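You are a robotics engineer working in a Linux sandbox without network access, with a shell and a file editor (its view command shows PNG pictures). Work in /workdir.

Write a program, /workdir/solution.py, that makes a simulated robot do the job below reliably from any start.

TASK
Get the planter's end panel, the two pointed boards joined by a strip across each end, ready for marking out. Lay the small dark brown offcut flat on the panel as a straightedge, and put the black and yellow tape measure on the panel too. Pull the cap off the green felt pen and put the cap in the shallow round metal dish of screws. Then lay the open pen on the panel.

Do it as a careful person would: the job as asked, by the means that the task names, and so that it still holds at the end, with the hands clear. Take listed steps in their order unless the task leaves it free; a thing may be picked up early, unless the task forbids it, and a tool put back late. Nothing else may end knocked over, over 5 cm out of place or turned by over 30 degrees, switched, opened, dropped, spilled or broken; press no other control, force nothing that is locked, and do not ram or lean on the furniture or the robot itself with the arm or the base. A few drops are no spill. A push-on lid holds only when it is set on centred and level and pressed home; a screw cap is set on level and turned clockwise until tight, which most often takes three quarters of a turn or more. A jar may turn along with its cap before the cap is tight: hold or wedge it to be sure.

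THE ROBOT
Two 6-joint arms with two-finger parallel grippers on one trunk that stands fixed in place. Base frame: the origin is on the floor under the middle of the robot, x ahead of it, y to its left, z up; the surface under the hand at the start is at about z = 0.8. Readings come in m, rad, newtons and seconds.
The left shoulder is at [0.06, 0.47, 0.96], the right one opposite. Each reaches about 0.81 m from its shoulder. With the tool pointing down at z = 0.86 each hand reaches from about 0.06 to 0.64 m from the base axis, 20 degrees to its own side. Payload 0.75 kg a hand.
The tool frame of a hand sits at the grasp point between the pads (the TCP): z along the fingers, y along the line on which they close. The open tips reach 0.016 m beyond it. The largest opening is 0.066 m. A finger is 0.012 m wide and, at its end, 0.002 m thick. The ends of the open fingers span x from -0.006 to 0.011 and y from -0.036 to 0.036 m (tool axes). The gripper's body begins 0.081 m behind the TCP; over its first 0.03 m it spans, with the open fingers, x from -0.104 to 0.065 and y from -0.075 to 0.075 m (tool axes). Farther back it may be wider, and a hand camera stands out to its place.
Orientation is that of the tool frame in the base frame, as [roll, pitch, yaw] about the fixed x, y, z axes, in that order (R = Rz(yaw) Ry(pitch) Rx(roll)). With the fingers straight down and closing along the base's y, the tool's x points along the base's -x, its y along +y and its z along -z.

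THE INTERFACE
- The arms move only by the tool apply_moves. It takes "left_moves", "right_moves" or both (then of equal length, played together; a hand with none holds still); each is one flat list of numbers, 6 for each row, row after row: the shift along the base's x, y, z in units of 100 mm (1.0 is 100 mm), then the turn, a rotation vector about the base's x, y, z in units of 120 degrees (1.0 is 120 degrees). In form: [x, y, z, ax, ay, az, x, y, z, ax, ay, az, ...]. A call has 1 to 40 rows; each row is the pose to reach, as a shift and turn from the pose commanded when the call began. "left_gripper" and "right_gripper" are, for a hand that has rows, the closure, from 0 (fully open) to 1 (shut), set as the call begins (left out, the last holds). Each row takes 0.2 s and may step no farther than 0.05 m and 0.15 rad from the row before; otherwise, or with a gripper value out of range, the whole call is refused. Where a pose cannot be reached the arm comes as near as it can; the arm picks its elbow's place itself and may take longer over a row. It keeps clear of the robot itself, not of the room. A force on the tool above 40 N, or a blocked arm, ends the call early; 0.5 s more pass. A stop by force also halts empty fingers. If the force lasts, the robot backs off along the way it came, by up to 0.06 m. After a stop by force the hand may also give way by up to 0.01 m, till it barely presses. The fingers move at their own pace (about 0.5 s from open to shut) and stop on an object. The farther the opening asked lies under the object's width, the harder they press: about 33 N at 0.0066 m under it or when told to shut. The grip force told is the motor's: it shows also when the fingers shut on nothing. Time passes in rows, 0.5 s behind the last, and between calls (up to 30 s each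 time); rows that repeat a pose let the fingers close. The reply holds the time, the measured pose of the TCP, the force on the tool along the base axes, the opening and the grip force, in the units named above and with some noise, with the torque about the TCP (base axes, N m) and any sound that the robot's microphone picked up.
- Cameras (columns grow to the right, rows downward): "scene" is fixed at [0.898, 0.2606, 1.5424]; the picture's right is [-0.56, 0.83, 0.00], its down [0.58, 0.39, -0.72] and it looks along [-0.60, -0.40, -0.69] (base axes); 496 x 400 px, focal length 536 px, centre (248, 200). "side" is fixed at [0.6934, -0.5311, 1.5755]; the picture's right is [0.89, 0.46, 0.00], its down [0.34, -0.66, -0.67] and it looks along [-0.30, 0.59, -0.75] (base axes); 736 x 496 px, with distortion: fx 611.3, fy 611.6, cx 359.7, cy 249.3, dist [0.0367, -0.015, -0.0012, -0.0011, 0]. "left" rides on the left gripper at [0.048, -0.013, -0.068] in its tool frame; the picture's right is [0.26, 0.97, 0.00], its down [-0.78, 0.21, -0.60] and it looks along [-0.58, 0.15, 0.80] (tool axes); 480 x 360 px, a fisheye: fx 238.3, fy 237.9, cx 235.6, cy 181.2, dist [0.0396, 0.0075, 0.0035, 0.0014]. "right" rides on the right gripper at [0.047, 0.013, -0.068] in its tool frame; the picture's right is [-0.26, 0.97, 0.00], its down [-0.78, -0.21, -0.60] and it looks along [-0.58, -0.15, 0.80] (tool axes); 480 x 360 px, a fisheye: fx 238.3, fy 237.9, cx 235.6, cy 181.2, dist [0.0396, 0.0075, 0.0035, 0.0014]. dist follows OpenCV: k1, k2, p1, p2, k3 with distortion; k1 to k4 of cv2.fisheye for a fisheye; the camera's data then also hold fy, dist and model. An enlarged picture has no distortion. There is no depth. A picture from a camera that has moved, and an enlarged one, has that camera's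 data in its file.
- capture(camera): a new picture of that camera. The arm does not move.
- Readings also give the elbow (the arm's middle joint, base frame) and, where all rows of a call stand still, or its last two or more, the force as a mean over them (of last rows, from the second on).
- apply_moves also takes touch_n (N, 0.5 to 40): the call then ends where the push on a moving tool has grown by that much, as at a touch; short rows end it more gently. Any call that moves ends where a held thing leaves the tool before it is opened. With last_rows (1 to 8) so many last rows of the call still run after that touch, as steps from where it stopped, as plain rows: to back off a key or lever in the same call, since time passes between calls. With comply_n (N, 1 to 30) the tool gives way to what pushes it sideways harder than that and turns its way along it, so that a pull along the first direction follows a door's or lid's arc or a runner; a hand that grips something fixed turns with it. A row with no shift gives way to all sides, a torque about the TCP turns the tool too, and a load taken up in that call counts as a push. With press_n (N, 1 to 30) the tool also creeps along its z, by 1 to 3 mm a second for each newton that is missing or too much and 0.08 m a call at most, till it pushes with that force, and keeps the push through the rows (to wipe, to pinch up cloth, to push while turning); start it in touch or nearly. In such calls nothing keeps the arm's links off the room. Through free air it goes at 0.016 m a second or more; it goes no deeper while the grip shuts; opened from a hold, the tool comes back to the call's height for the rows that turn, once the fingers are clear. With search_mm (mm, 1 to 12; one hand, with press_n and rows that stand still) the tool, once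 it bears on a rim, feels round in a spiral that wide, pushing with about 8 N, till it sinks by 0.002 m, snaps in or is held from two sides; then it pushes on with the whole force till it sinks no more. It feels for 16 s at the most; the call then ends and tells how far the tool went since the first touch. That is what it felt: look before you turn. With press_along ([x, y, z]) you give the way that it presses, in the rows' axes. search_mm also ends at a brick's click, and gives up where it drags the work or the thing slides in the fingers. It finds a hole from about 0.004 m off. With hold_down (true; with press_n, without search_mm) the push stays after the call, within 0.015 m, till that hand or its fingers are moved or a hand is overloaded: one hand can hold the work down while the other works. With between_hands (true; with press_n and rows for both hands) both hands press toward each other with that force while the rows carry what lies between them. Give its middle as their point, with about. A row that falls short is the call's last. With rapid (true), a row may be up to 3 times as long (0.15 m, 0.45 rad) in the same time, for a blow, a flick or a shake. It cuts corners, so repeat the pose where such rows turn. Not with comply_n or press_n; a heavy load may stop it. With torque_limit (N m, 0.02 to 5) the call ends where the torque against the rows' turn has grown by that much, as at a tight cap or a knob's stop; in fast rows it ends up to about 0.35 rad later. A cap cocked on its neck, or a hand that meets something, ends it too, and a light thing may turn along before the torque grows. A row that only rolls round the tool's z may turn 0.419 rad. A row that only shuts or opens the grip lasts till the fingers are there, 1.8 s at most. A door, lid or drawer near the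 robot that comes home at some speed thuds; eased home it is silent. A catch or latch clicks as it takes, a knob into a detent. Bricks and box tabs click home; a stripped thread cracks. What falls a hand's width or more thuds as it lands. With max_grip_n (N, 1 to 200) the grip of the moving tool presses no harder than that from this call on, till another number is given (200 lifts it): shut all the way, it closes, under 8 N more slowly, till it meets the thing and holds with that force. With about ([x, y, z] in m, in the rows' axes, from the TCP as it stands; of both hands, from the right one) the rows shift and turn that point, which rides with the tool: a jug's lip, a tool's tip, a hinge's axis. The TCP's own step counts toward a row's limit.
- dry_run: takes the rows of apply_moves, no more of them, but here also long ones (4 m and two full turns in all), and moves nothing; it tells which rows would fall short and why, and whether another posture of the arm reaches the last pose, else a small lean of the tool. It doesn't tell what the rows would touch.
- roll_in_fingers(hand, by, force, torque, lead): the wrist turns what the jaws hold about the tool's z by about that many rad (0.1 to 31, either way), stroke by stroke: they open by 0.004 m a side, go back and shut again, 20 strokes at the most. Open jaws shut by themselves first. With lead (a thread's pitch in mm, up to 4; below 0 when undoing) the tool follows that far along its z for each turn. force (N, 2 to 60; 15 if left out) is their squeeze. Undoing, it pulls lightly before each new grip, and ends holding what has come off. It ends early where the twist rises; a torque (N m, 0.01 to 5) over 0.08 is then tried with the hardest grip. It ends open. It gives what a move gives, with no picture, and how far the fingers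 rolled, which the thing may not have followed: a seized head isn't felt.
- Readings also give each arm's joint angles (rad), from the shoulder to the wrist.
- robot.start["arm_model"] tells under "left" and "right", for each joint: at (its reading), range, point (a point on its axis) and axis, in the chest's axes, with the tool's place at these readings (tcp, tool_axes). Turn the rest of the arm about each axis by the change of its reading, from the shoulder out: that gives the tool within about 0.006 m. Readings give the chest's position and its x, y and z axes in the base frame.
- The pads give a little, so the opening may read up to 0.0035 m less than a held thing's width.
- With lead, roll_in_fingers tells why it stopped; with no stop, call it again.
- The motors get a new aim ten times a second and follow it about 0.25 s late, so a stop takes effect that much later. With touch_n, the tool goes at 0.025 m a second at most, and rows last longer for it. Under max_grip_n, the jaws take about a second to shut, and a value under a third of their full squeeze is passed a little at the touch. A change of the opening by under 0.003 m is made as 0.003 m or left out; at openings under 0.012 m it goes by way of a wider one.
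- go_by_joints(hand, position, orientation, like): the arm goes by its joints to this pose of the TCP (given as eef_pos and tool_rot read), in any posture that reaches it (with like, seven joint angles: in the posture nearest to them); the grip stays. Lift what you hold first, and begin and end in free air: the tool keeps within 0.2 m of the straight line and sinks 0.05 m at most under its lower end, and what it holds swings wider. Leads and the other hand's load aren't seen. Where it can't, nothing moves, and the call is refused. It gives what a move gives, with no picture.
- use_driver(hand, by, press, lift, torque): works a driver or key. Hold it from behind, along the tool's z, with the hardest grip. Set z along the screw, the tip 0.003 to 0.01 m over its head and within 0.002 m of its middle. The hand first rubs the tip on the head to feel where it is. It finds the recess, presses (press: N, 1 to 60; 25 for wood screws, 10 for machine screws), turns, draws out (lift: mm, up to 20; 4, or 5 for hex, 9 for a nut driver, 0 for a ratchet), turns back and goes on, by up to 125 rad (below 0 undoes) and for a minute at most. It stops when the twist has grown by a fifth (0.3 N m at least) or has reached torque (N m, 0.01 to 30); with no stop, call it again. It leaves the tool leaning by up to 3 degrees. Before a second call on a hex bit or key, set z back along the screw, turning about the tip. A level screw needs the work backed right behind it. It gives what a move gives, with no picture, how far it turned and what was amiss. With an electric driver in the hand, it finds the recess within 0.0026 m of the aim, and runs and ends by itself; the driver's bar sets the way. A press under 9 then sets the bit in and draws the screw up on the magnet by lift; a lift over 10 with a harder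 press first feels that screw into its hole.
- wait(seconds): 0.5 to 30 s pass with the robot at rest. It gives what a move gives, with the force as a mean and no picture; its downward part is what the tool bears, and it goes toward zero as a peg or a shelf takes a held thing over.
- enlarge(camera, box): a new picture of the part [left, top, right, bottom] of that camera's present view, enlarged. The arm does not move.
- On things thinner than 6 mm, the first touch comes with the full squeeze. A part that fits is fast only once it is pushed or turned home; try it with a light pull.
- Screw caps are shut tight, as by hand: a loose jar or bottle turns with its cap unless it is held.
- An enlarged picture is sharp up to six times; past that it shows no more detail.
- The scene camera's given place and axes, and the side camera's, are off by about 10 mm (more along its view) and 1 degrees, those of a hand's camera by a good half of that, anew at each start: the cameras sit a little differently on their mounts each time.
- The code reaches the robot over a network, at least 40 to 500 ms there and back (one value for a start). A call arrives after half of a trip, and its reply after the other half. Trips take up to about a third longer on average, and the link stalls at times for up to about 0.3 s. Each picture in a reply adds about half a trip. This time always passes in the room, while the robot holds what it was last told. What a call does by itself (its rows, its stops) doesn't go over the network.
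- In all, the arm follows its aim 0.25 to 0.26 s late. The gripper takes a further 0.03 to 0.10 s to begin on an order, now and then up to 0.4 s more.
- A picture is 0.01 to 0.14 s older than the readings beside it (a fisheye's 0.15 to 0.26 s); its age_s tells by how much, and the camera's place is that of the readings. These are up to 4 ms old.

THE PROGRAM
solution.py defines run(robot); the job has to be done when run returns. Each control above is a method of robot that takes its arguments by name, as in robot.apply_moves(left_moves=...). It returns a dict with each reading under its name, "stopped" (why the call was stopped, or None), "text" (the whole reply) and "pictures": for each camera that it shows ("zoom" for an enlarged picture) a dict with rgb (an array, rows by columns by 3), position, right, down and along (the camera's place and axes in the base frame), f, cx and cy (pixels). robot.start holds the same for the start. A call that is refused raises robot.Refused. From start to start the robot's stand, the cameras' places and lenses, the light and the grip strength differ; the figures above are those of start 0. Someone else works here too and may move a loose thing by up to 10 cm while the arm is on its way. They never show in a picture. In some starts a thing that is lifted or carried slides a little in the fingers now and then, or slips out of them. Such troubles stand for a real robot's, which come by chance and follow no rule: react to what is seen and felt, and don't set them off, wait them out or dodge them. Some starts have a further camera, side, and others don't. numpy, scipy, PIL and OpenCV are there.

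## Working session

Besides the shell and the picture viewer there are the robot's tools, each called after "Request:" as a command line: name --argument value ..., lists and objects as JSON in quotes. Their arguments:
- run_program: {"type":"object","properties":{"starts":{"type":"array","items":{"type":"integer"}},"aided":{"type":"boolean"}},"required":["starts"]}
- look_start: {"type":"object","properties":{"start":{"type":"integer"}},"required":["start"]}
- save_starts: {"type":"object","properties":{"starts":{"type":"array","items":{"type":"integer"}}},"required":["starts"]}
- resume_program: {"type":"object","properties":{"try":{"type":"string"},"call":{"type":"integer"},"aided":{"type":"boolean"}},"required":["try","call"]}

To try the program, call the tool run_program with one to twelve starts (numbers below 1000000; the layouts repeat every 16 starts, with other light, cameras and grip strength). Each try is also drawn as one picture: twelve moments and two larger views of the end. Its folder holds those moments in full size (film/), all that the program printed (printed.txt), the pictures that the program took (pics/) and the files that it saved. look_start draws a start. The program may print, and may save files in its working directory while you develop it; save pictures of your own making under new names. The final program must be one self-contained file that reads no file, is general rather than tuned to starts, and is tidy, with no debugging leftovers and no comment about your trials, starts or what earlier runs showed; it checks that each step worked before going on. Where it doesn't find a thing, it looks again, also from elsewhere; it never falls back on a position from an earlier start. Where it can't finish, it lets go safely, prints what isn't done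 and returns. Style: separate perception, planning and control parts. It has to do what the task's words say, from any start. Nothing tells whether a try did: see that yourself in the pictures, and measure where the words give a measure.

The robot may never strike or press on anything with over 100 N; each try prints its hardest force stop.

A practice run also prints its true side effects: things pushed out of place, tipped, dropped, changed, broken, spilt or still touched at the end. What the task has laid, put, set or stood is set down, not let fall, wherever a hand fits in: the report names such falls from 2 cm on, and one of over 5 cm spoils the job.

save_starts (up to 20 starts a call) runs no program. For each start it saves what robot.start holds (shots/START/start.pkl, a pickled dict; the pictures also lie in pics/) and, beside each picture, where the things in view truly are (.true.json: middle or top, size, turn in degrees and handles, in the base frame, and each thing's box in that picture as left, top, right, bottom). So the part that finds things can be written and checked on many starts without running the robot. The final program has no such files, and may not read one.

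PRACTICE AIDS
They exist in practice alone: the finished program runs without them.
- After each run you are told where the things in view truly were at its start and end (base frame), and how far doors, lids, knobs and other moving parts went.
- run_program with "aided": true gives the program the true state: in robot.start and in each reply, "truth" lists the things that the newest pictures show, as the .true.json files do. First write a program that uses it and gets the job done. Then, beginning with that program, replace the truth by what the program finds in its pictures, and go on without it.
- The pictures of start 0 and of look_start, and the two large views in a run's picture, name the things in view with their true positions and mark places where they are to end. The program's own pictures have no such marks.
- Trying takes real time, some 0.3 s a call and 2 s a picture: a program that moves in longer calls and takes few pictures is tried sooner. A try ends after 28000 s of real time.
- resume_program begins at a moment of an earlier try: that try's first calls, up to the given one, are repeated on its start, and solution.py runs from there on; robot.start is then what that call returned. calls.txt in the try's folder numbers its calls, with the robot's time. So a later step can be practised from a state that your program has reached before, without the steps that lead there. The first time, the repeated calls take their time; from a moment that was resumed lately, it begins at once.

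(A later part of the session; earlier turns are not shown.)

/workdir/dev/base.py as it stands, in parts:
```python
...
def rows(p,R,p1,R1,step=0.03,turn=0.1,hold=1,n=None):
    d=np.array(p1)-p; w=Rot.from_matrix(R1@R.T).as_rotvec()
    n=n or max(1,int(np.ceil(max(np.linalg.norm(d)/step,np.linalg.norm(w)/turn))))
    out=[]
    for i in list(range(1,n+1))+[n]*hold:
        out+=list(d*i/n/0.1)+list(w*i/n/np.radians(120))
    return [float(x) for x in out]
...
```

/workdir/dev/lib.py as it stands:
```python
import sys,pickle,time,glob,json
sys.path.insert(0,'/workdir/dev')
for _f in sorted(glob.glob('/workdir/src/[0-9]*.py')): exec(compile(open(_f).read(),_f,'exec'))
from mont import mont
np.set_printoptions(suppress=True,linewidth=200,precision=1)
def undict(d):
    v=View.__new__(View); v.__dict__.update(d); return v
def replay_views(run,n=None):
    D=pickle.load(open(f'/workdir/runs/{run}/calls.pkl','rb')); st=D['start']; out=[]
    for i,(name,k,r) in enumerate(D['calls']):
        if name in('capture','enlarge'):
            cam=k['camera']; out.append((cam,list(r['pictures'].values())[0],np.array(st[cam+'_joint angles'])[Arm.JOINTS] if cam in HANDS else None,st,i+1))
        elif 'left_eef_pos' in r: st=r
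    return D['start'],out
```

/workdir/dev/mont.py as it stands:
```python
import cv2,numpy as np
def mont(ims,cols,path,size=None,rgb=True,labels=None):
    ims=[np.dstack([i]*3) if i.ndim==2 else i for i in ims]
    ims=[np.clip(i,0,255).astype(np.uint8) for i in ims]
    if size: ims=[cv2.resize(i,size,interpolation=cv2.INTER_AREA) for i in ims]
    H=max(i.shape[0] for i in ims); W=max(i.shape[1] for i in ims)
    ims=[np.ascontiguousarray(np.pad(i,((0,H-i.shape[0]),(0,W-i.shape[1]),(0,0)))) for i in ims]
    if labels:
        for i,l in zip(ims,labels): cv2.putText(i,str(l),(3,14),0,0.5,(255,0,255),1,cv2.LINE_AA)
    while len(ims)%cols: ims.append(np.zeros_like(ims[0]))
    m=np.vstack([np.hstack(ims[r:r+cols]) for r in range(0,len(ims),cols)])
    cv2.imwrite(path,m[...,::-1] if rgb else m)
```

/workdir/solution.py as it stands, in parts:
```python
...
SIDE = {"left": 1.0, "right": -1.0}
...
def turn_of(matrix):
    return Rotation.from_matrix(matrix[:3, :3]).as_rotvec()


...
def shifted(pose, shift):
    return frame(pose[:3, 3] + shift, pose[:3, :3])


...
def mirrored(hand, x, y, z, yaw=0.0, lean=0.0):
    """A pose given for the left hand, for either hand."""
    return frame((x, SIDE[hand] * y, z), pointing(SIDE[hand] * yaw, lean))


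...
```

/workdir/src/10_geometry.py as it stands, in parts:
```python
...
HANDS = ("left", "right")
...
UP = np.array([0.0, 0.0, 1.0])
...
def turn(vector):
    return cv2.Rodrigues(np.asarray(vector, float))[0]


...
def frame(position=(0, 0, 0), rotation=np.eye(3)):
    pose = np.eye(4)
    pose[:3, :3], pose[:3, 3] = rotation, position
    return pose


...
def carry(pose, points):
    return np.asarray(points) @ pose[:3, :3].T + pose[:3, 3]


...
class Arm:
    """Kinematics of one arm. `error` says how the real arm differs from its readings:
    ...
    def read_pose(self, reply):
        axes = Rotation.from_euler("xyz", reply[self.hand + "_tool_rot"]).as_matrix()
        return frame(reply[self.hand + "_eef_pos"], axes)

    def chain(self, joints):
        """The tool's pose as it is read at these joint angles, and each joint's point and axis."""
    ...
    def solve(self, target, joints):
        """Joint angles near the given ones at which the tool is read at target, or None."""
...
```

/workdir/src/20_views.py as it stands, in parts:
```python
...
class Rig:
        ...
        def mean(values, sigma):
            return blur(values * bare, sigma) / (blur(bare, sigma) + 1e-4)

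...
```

```bash
cd /workdir/dev && cat > t10.py <<'E'
from lib import *
np.set_printoptions(precision=2)
for run in sys.argv[1:]:
  D=pickle.load(open(f'/workdir/runs/{run}/calls.pkl','rb')); st=D['start']
  for h in HANDS:
    arm=Arm(st,h); rows=[]; prev=st
    def state(r):
        q=arm.solve(arm.read_pose(r),np.array(r[h+'_joint angles'])[Arm.JOINTS]); P,pts,ax=arm.chain(q)
        Jm=np.c_[np.cross(ax,P[:3,3]-pts),ax]; g=(np.cross(carry(P,[0,0,-.12])-pts,-UP)*ax).sum(1)
        return q,P,-Jm@np.r_[r[h+'_ft_force'],r[h+'_ft_torque']],g
    for i,(n,k,r) in enumerate(D['calls']):
        if 'left_eef_pos' not in r: continue
        if n=='apply_moves' and h+'_moves' in k and not r['stopped'] and 'out of reach' not in r['text']:
            q0,P0,t0,g0=state(prev); q1,P1,t1,g1=state(r)
            m=np.array(k[h+'_moves']).reshape(-1,6)[-1]
            s0=t0/np.array([150,265,227,30,40,30]); C=arm.chain(q0+s0)[0]
            qc=arm.solve(frame(C[:3,3]+m[:3]*0.1,turn(m[3:]*np.radians(120))@C[:3,:3]),q1)
            if qc is not None: rows.append(np.r_[qc-q1-s0,t1-t0,g1-g0,q1-q0,t1,g1])
        prev=r
    R=np.array(rows); print(run,h,len(R))
    for j in range(6):
        sm=np.abs(R[:,18:24]).max(1)<0.3
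        A=np.c_[R[:,6+j],R[:,12+j]][sm]; y=R[sm,j]; c=np.linalg.lstsq(A[:,:1],y,rcond=None)[0]
        big=np.abs(R[:,18+j])>0.03; B=np.c_[np.sign(R[big,18+j]),np.ones(big.sum())]; f=np.linalg.lstsq(B,R[big,24+j],rcond=None)[0]
        print('  ',j,'kp',(1/c[0]).round(0),'rms deg',np.degrees((y-A[:,:1]@c).std()).round(2),'of',np.degrees(y.std()).round(2),'| friction,bias',f,'rms',(R[big,24+j]-B@f).std().round(2))
E
python3 t10.py 006_start0 006_start13
```

```text
006_start0 left 69
   0 kp 1691.0 rms deg 0.23 of 0.24 | friction,bias [ 0.38 -0.35] rms 0.91
   1 kp 325.0 rms deg 0.75 of 0.83 | friction,bias [ 0.64 -0.78] rms 1.68
   2 kp -483.0 rms deg 1.32 of 1.36 | friction,bias [ 3.79 -0.89] rms 1.77
   3 kp 81.0 rms deg 1.07 of 1.09 | friction,bias [-0.06  0.05] rms 0.29
   4 kp 234.0 rms deg 1.12 of 1.25 | friction,bias [-0.65 -0.16] rms 2.63
   5 kp -52.0 rms deg 1.35 of 1.35 | friction,bias [-0.02  0.02] rms 0.05
006_start0 right 49
   0 kp 1948.0 rms deg 0.18 of 0.18 | friction,bias [ 0.44 -0.26] rms 0.82
   1 kp 254.0 rms deg 0.56 of 0.74 | friction,bias [ 0.8 -0.9] rms 1.81
   2 kp 537.0 rms deg 0.31 of 0.41 | friction,bias [ 3.34 -1.23] rms 2.58
   3 kp -216.0 rms deg 0.32 of 0.33 | friction,bias [-0.09  0.02] rms 0.39
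   4 kp -2246.0 rms deg 0.31 of 0.31 | friction,bias [ 0.02 -0.34] rms 2.18
   5 kp 45.0 rms deg 0.41 of 0.42 | friction,bias [-0.   -0.01] rms 0.04
006_start13 left 72
   0 kp 598.0 rms deg 0.2 of 0.23 | friction,bias [ 0.32 -0.22] rms 0.89
   1 kp 221.0 rms deg 0.83 of 1.07 | friction,bias [ 0.84 -1.07] rms 2.02
   2 kp 622.0 rms deg 0.38 of 0.49 | friction,bias [ 4.38 -0.92] rms 1.67
   3 kp 285.0 rms deg 0.4 of 0.4 | friction,bias [0.01 0.1 ] rms 0.34
   4 kp -947.0 rms deg 0.34 of 0.36 | friction,bias [-0.79 -0.25] rms 2.66
   5 kp 52.0 rms deg 0.46 of 0.47 | friction,bias [-0.02  0.02] rms 0.06
006_start13 right 54
   0 kp 3284.0 rms deg 0.14 of 0.15 | friction,bias [ 0.67 -0.31] rms 1.23
   1 kp 650.0 rms deg 0.8 of 0.85 | friction,bias [ 0.34 -1.56] rms 2.25
   2 kp 1583.0 rms deg 0.43 of 0.47 | friction,bias [ 3.96 -1.48] rms 2.49
   3 kp 1048.0 rms deg 0.22 of 0.22 | friction,bias [-0.09 -0.06] rms 0.38
   4 kp 3763.0 rms deg 0.31 of 0.32 | friction,bias [-0.97 -0.47] rms 2.88
   5 kp 23.0 rms deg 0.3 of 0.33 | friction,bias [ 0.   -0.01] rms 0.04
```

```bash
cd /workdir && cat > dev/probe3.py <<'E'
def run(robot):
    import pickle
    rng=np.random.default_rng(1); st=robot.start
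    arms={h:Arm(st,h) for h in HANDS}; cmd={h:arms[h].read_pose(st) for h in HANDS}; log=[(dict(cmd),st)]
    def go(T,hold=1):
        nonlocal st
        n=max(int(max(np.linalg.norm(T[h][:3,3]-cmd[h][:3,3])/0.03,np.linalg.norm(turn_of(T[h][:3,:3]@cmd[h][:3,:3].T))/0.1))+1 for h in HANDS)
        k={}
        for h in HANDS:
            d=np.r_[(T[h][:3,3]-cmd[h][:3,3])/0.1,turn_of(T[h][:3,:3]@cmd[h][:3,:3].T)/np.radians(120)]
            k[h+'_moves']=np.ravel([d*min(i,n)/n for i in range(1,n+1+hold)]).tolist(); cmd[h]=T[h]
        st=robot.apply_moves(**k); log.append((dict(cmd),st))
    for i in range(30):
        P=(rng.uniform(0.28,0.52),rng.uniform(0.16,0.36),rng.uniform(0.94,1.0),rng.uniform(-70,40),rng.uniform(0,35))
        T={h:mirrored(h,*P) for h in HANDS}; go(T)
        for sc in(0.02,0.005,0.01):
            d=rng.normal(0,sc,3).clip(-0.025,0.025); T={h:shifted(T[h],d*[1,SIDE[h],1]) for h in HANDS}; go(T)
        if i%5==4: st=robot.wait(seconds=2); log.append((dict(cmd),st))
    pickle.dump(log,open('lag.pkl','wb'))
E
cat src/10* src/20* src/60* dev/probe3.py > solution.py
```

```text
(no output)
```

Request:
run_program --starts '[1,2]'

```text
start 1: the program ran to its end; ended at 177 s after 126 calls; force stops 0; side effects: none; picture: runs/007_start1/film.png
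truly, at the start (base frame, m): dark offcut middle [0.55, 0.15, 0.81], turned -90.0 degrees; planter end panel middle [0.57, -0.02, 0.819], turned 0.0 degrees; tape measure middle [0.49, -0.2, 0.827], turned 0.0 degrees; felt pen middle [0.37, 0.192, 0.804], turned -91.0 degrees; tape lock middle [0.528, -0.2, 0.833], slid to -0.0 (shut 0.0, open 0.008); tape hook middle [0.5, -0.2, 0.806], slid to -0.0 (shut 0.0, open 0.056); pen cap middle [0.311, 0.192, 0.805], turned -91.0 degrees
truly, at the end (base frame, m): dark offcut middle [0.55, 0.15, 0.81], turned -90.0 degrees; planter end panel middle [0.57, -0.02, 0.819], turned 0.0 degrees; tape measure middle [0.49, -0.2, 0.827], turned 0.0 degrees; felt pen middle [0.37, 0.192, 0.804], turned -91.0 degrees; pen cap middle [0.311, 0.192, 0.805], turned -91.0 degrees; tape lock middle [0.528, -0.2, 0.833], slid to -0.0 (shut 0.0, open 0.008); tape hook middle [0.5, -0.2, 0.806], slid to -0.0 (shut 0.0, open 0.056); wood screw middle [0.505, 0.299, 0.807], turned -12.0 degrees; wood screw middle [0.517, 0.301, 0.807], turned 168.0 degrees; wood screw middle [0.524, 0.299, 0.807], turned -12.0 degrees; screw dish middle [0.53, 0.3, 0.808], turned -90.0 degrees; wood screw middle [0.536, 0.301, 0.807], turned 168.0 degrees; wood screw middle [0.543, 0.299, 0.807], turned -12.0 degrees; wood screw middle [0.555, 0.301, 0.807], turned 168.0 degrees; brown screw box left flap middle [0.698, 0.214, 0.91], turned to 6.0 degrees (shut 0.0, open 110.0); wood chip middle [0.669, 0.417, 0.801], turned 25.0 degrees
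truly, parts that move: tape lock slides from 0 (shut) to 8 (open) mm: -0 at the start, -0 to -0 on the way, -0 at the end; tape hook slides from 0 (shut) to 56 (open) mm: -0 at the start, -0 to -0 on the way, -0 at the end; brown screw box left flap turns from 0 (shut) to 110 (open) degrees: 6 at the start, 6 to 6 on the way, 6 at the end; brown screw box lock tab turns from -89 (shut) to 110 (open) degrees: 22 at the start, 22 to 22 on the way, 22 at the end

start 2: the program ran to its end; ended at 179 s after 126 calls; force stops 0; side effects: none; picture: runs/007_start2/film.png
truly, at the start (base frame, m): dark offcut middle [0.5, 0.15, 0.81], turned -90.0 degrees; planter end panel middle [0.52, -0.02, 0.819], turned 0.0 degrees; tape measure middle [0.44, -0.2, 0.827], turned 0.0 degrees; felt pen middle [0.32, 0.192, 0.804], turned -91.0 degrees; tape lock middle [0.478, -0.2, 0.833], slid to -0.0 (shut 0.0, open 0.008); tape hook middle [0.45, -0.2, 0.806], slid to -0.0 (shut 0.0, open 0.056); pen cap middle [0.261, 0.192, 0.805], turned -91.0 degrees
truly, at the end (base frame, m): dark offcut middle [0.5, 0.15, 0.81], turned -90.0 degrees; planter end panel middle [0.52, -0.02, 0.819], turned 0.0 degrees; tape measure middle [0.44, -0.2, 0.827], turned 0.0 degrees; felt pen middle [0.32, 0.192, 0.804], turned -91.0 degrees; tape lock middle [0.478, -0.2, 0.833], slid to -0.0 (shut 0.0, open 0.008); wood screw middle [0.455, 0.299, 0.807], turned -12.0 degrees; tape hook middle [0.45, -0.2, 0.806], slid to -0.0 (shut 0.0, open 0.056); wood screw middle [0.467, 0.301, 0.807], turned 168.0 degrees; wood screw middle [0.474, 0.299, 0.807], turned -12.0 degrees; screw dish middle [0.48, 0.3, 0.808], turned -90.0 degrees; pen cap middle [0.261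, 0.192, 0.805], turned -91.0 degrees; wood screw middle [0.486, 0.301, 0.807], turned 168.0 degrees; wood screw middle [0.493, 0.299, 0.807], turned -12.0 degrees; wood screw middle [0.505, 0.301, 0.807], turned 168.0 degrees; brown screw box left flap middle [0.648, 0.214, 0.91], turned to 6.0 degrees (shut 0.0, open 110.0); wood chip middle [0.628, -0.172, 0.801], turned -30.0 degrees
truly, parts that move: tape lock slides from 0 (shut) to 8 (open) mm: -0 at the start, -0 to -0 on the way, -0 at the end; tape hook slides from 0 (shut) to 56 (open) mm: -0 at the start, -0 to -0 on the way, -0 at the end; brown screw box left flap turns from 0 (shut) to 110 (open) degrees: 6 at the start, 6 to 6 on the way, 6 at the end; brown screw box lid turns from 0 (shut) to 170 (open) degrees: 177.2 at the start, 177.2 to 177.2 on the way, 177.2 at the end; brown screw box lock tab turns from -89 (shut) to 110 (open) degrees: 22 at the start, 22 to 22 on the way, 22 at the end
```

```bash
cd /workdir/dev && cat > t11.py <<'E'
from lib import *
np.set_printoptions(precision=2)
for run in sys.argv[1:]:
  L=pickle.load(open(f'/workdir/runs/{run}/lag.pkl','rb')); st=L[0][1]
  print([ (i,r['stopped'],'reach' in r['text']) for i,(c,r) in enumerate(L) if r['stopped'] or 'reach' in r['text']])
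  for h in HANDS:
    arm=Arm(st,h); Q=[];C=[];G=[];E=[]
    for c,r in L:
        q=arm.solve(arm.read_pose(r),np.array(r[h+'_joint angles'])[Arm.JOINTS]); Q.append(q); C.append(arm.solve(c[h],q)); P,pts,ax=arm.chain(q)
        G.append((np.cross(carry(P,[0,0,-.12])-pts,-UP)*ax).sum(1)); E.append(np.r_[(c[h][:3,3]-P[:3,3])*1000,np.degrees(turn_of(c[h][:3,:3]@P[:3,:3].T))])
    Q,C,G,E=np.degrees(Q),np.degrees(C),np.array(G),np.array(E); print(run,h,'cart mean',E.mean(0),'sd',E.std(0))
    for j in range(6):
        def sim(x):
            out=[];y=C[0,j]
            for c,g in zip(C[:,j],G[:,j]):
                b=abs(x[0]+x[3]*abs(g)); u=c-x[1]-x[2]*g; y=np.clip(y,u-b,u+b); out.append(y)
            return np.r_[(np.array(out)-Q[:,j])[1:],x[2:]*0.02]
        f=optimize.least_squares(sim,[0.5,0,0,0]); f0=optimize.least_squares(lambda x:sim(np.r_[x,0,0]),[0.5,0]); print('  ',j,f.x,'rms',f.fun.std().round(2),'| plain',f0.x,f0.fun.std().round(2),'of',(C-Q)[:,j].std().round(2))
E
python3 t11.py 007_start1 007_start2
```

```text
[]
007_start1 left cart mean [ 1.34 -1.43  0.59 -0.83 -0.13 -0.22] sd [2.07 1.6  4.96 0.55 0.6  0.2 ]
   0 [ 0.19 -0.33  0.    0.  ] rms 0.27 | plain [ 0.19 -0.33] 0.27 of 0.31
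   1 [ 0.74  1.49 -4.53  0.82] rms 0.36 | plain [ 0.87 -0.03] 0.48 of 0.88
   2 [ 0.89  0.18 -1.05 -1.42] rms 0.43 | plain [ 0.47 -0.13] 0.43 of 0.62
   3 [ 0.15  0.89 12.67 -0.27] rms 0.39 | plain [0.12 0.9 ] 0.41 of 0.44
   4 [ 0.12 -0.65 13.43  5.71] rms 0.52 | plain [ 0.17 -0.47] 0.53 of 0.56
   5 [ 0.25 -0.87  0.13  0.02] rms 0.51 | plain [ 0.25 -0.87] 0.51 of 0.56
007_start1 right cart mean [ 1.59  1.67 -2.68 -0.46 -0.85 -0.21] sd [2.14 1.65 4.87 0.39 0.71 0.25]
   0 [0.08 0.69 0.   0.  ] rms 0.37 | plain [0.08 0.69] 0.37 of 0.38
   1 [ 0.68  1.83 -4.64  0.63] rms 0.44 | plain [0.71 0.26] 0.55 of 0.88
   2 [-0.8  -2.44  8.87  4.42] rms 0.48 | plain [0.51 0.2 ] 0.49 of 0.7
   3 [ 0.03 -1.07 26.39  7.4 ] rms 0.43 | plain [ 0.07 -1.12] 0.49 of 0.51
   4 [  0.21  -0.76 -23.48   3.33] rms 0.72 | plain [ 0.27 -1.1 ] 0.76 of 0.82
   5 [-0.01  1.18 -0.76 -0.12] rms 0.57 | plain [-0.01  1.18] 0.57 of 0.58
[]
007_start2 left cart mean [ 0.78 -1.56  0.99 -0.82 -0.13 -0.16] sd [1.73 1.47 4.43 0.53 0.51 0.19]
   0 [ 0.15 -0.25  0.    0.  ] rms 0.25 | plain [ 0.15 -0.25] 0.25 of 0.29
   1 [ 0.48  1.26 -4.16  1.24] rms 0.29 | plain [ 0.74 -0.13] 0.41 of 0.77
   2 [ 0.26  1.54 -5.49  0.63] rms 0.32 | plain [ 0.47 -0.1 ] 0.32 of 0.55
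   3 [ 0.14  0.86 15.98  0.34] rms 0.45 | plain [0.1  0.86] 0.48 of 0.5
   4 [ 0.21 -0.49  6.83  1.95] rms 0.47 | plain [ 0.23 -0.4 ] 0.48 of 0.52
   5 [ 0.17 -0.72  0.92  0.19] rms 0.59 | plain [ 0.17 -0.72] 0.59 of 0.62
007_start2 right cart mean [ 1.79  1.82 -0.33 -0.36 -0.97 -0.23] sd [1.89 1.55 4.4  0.32 0.65 0.21]
   0 [0.11 0.67 0.   0.  ] rms 0.29 | plain [0.11 0.67] 0.29 of 0.32
   1 [ 0.48  1.22 -3.46  0.75] rms 0.38 | plain [0.61 0.07] 0.45 of 0.73
   2 [ 0.59 -1.71  5.62 -0.31] rms 0.44 | plain [ 0.48 -0.04] 0.45 of 0.65
   3 [ 0.09 -1.07 21.92  0.01] rms 0.37 | plain [ 0.07 -1.11] 0.42 of 0.44
   4 [  0.23  -0.51 -20.34   2.16] rms 0.67 | plain [ 0.27 -0.8 ] 0.69 of 0.76
   5 [ 0.12  1.21  0.18 -0.02] rms 0.52 | plain [0.12 1.21] 0.52 of 0.54
```

```bash
cd /workdir; ls -la . src dev runs; cat src/10_geometry.py
```

```text
.:
total 60
drwxr-xr-x  8 agent agent  4096 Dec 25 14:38 .
drwxr-xr-x 22 root  root   4096 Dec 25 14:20 ..
drwxr-xr-x  2 agent agent  4096 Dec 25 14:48 dev
drwxr-xr-x  2 agent agent  4096 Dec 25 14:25 pics
drwxr-xr-x 12 agent agent  4096 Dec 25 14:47 runs
drwxr-xr-x 18 agent agent  4096 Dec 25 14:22 shots
-rw-r--r--  1 agent agent   706 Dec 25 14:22 show_truth.py
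-rw-r--r--  1 agent agent 23166 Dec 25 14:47 solution.py
drwxr-xr-x  2 agent agent  4096 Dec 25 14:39 src
drwxr-xr-x  3 agent agent  4096 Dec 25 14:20 start0

dev:
total 13848
drwxr-xr-x 2 agent agent     4096 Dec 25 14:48 .
drwxr-xr-x 8 agent agent     4096 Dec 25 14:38 ..
-rw-r--r-- 1 agent agent      841 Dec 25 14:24 base.py
-rw-r--r-- 1 agent agent     2251 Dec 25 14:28 cam.py
-rw-r--r-- 1 agent agent 12456165 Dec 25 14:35 fingerviews.pkl
-rw-r--r-- 1 agent agent     5769 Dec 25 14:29 gmap.py
-rw-r--r-- 1 agent agent      668 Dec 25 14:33 kin.py
-rw-r--r-- 1 agent agent      745 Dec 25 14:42 lib.py
-rw-r--r-- 1 agent agent  1590000 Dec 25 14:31 map0.pkl
-rw-r--r-- 1 agent agent      735 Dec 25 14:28 mont.py
-rw-r--r-- 1 agent agent     1679 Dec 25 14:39 probe1.py
-rw-r--r-- 1 agent agent     4193 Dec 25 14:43 probe2.py
-rw-r--r-- 1 agent agent     1132 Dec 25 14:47 probe3.py
-rw-r--r-- 1 agent agent      412 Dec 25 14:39 rec.py
-rw-r--r-- 1 agent agent      351 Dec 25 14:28 t1.py
-rw-r--r-- 1 agent agent     1590 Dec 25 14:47 t10.py
-rw-r--r-- 1 agent agent     1255 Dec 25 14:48 t11.py
-rw-r--r-- 1 agent agent     1776 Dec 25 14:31 t2.py
-rw-r--r-- 1 agent agent     1734 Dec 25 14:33 t3.py
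-rw-r--r-- 1 agent agent     2233 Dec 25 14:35 t4.py
-rw-r--r-- 1 agent agent      911 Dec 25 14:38 t5.py
-rw-r--r-- 1 agent agent      790 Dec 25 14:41 t6.py
-rw-r--r-- 1 agent agent      934 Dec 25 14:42 t7.py
-rw-r--r-- 1 agent agent      530 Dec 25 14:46 t8.py
-rw-r--r-- 1 agent agent     1462 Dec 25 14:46 t9.py
-rw-r--r-- 1 agent agent     4422 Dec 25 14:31 true_0.pkl
-rw-r--r-- 1 agent agent     4422 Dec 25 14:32 true_1.pkl
-rw-r--r-- 1 agent agent     4422 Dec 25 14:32 true_5.pkl

runs:
total 48
drwxr-xr-x 12 agent agent 4096 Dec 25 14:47 .
drwxr-xr-x  8 agent agent 4096 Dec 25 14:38 ..
drwxr-xr-x  4 agent agent 4096 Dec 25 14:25 002_start0
drwxr-xr-x  4 agent agent 4096 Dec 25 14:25 003_start0
drwxr-xr-x  4 agent agent 4096 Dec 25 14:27 004_start0
drwxr-xr-x  4 agent agent 4096 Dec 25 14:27 004_start1
drwxr-xr-x  4 agent agent 4096 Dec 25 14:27 004_start5
drwxr-xr-x  4 agent agent 4096 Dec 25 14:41 005_start13
drwxr-xr-x  4 agent agent 4096 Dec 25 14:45 006_start0
drwxr-xr-x  4 agent agent 4096 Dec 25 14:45 006_start13
drwxr-xr-x  4 agent agent 4096 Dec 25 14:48 007_start1
drwxr-xr-x  4 agent agent 4096 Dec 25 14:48 007_start2

src:
total 36
drwxr-xr-x 2 agent agent  4096 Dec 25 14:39 .
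drwxr-xr-x 8 agent agent  4096 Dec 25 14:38 ..
-rw-r--r-- 1 agent agent  5789 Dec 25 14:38 10_geometry.py
-rw-r--r-- 1 agent agent 10650 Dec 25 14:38 20_views.py
-rw-r--r-- 1 agent agent  5595 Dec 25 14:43 60_motion.py
import itertools
from dataclasses import dataclass, replace

import cv2
import numpy as np
from scipy import ndimage, optimize
from scipy.spatial.transform import Rotation

HANDS = ("left", "right")
SIDE = {"left": 1.0, "right": -1.0}
TOP = 0.8                                   # height of the work top
WORK = np.array([[0.18, -0.55], [0.86, 0.55]])   # corners of the part of the top that is searched
UP = np.array([0.0, 0.0, 1.0])


class Failure(Exception):
    """A step that could not be done."""


# ======================================================================================
# Geometry
# ======================================================================================

def turn(vector):
    return cv2.Rodrigues(np.asarray(vector, float))[0]


def turn_of(matrix):
    return Rotation.from_matrix(matrix[:3, :3]).as_rotvec()


def frame(position=(0, 0, 0), rotation=np.eye(3)):
    pose = np.eye(4)
    pose[:3, :3], pose[:3, 3] = rotation, position
    return pose


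def level(x, y, z, yaw=0.0):
    return frame((x, y, z), turn(UP * yaw))


def inverse(pose):
    return frame(-pose[:3, :3].T @ pose[:3, 3], pose[:3, :3].T)


def carry(pose, points):
    return np.asarray(points) @ pose[:3, :3].T + pose[:3, 3]


def shifted(pose, shift):
    return frame(pose[:3, 3] + shift, pose[:3, :3])


def heading(vector):
    return np.arctan2(vector[1], vector[0])


def wrapped(angle):
    return (angle + np.pi) % (2 * np.pi) - np.pi


def unit(vector):
    return vector / np.linalg.norm(vector, axis=-1, keepdims=True)


def pointing(yaw=0.0, lean=0.0, roll=0.0):
    """Tool axes: fingers down, swung ahead by lean and sideways by roll, facing yaw (degrees)."""
    swing = Rotation.from_euler("ZXY", [yaw, roll, -lean], degrees=True).as_matrix()
    return swing @ np.diag([-1.0, 1.0, -1.0])


def corners(x, y, z):
    return np.array(list(itertools.product(x, y, z)), float)


class Arm:
    """Kinematics of one arm. `error` says how the real arm differs from its readings:
    joint zeros, shift and turn of its base, shift and turn of its camera."""

    SPREAD = np.repeat([0.02, 0.07, 0.008, 0.004, 0.006, 0.008], 3)
    JOINTS = [0, 1, 3, 4, 5, 6]

    def __init__(self, start, hand):
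        model = start["arm_model"][hand]
        chest = frame(start["chest position"], np.array(start["chest axes"]).T)
        self.hand = hand
        self.home = np.array(model["at"])[self.JOINTS]
        self.limits = np.array(model["range"])[self.JOINTS]
        self.points = carry(chest, np.array(model["point"])[self.JOINTS])
        self.axes = unit(np.array(model["axis"])[self.JOINTS] @ chest[:3, :3].T)
        self.tool = chest @ frame(model["tcp"], Rotation.from_matrix(np.array(model["tool_axes"]).T).as_matrix())
        self.shoulder = self.points[1]
        self.wrist = carry(inverse(self.tool), self.points[4])
        self.span = np.linalg.norm(np.diff(self.points[[1, 2, 4]], axis=0), axis=1).sum()
        self.camera = inverse(self.read_pose(start)) @ camera_pose(start["pictures"][hand])
        self.error = np.zeros(len(self.SPREAD))

    def read_pose(self, reply):
        axes = Rotation.from_euler("xyz", reply[self.hand + "_tool_rot"]).as_matrix()
        return frame(reply[self.hand + "_eef_pos"], axes)

    def chain(self, joints):
        """The tool's pose as it is read at these joint angles, and each joint's point and axis."""
        pose, points, axes = np.eye(4), [], []
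        for point, axis, angle in zip(self.points, self.axes, joints - self.home):
            points.append(carry(pose, point))
            axes.append(pose[:3, :3] @ axis)
            rotation = turn(axis * angle)
            pose = pose @ frame(point - rotation @ point, rotation)
        return pose @ self.tool, np.array(points), np.array(axes)

    def solve(self, target, joints):
        """Joint angles near the given ones at which the tool is read at target, or None."""
        for _ in range(40):
            pose, points, axes = self.chain(joints)
            miss = np.r_[target[:3, 3] - pose[:3, 3], turn_of(target[:3, :3] @ pose[:3, :3].T)]
            if np.abs(miss).max() < 2e-5:
                return joints
            jacobian = np.c_[np.cross(axes, pose[:3, 3] - points), axes].T
            step = np.linalg.solve(jacobian.T @ jacobian + 1e-6 * np.eye(6), jacobian.T @ miss)
            joints = joints + step * min(1.0, 0.4 / np.abs(step).max())
        return None

    def base(self, error):
        rotation = turn(error[9:12])
        return frame(self.shoulder - rotation @ self.shoulder + error[6:9], rotation)

    def true_pose(self, joints, error=None):
        error = self.error if error is None else error
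        return self.base(error) @ self.chain(joints + error[:6])[0]

    def true_camera(self, joints, error):
        mount = frame(self.camera[:3, 3] + error[12:15], turn(error[15:18]) @ self.camera[:3, :3])
        return self.true_pose(joints, error) @ mount

    def joints_for(self, target, near=None):
        """Joint readings that bring the real tool to target, or None if it is out of reach."""
        if np.linalg.norm(carry(target, self.wrist) - self.shoulder) > self.span - 0.008:
            return None
        if near is None:
            bearing = heading(carry(target, self.wrist) - self.shoulder)
            twist = wrapped(heading(-target[:3, 0]) - bearing)
            near = np.array([bearing * self.axes[0, 2], 0.4, 1.3, 0.0, 1.2, twist * SIDE[self.hand]])
        joints = self.solve(inverse(self.base(self.error)) @ target, near + self.error[:6])
        if joints is None:
            return None
        joints = joints - self.error[:6]
        inside = (joints > self.limits[:, 0] + 0.08) & (joints < self.limits[:, 1] - 0.08)
        return joints if inside.all() else None
```

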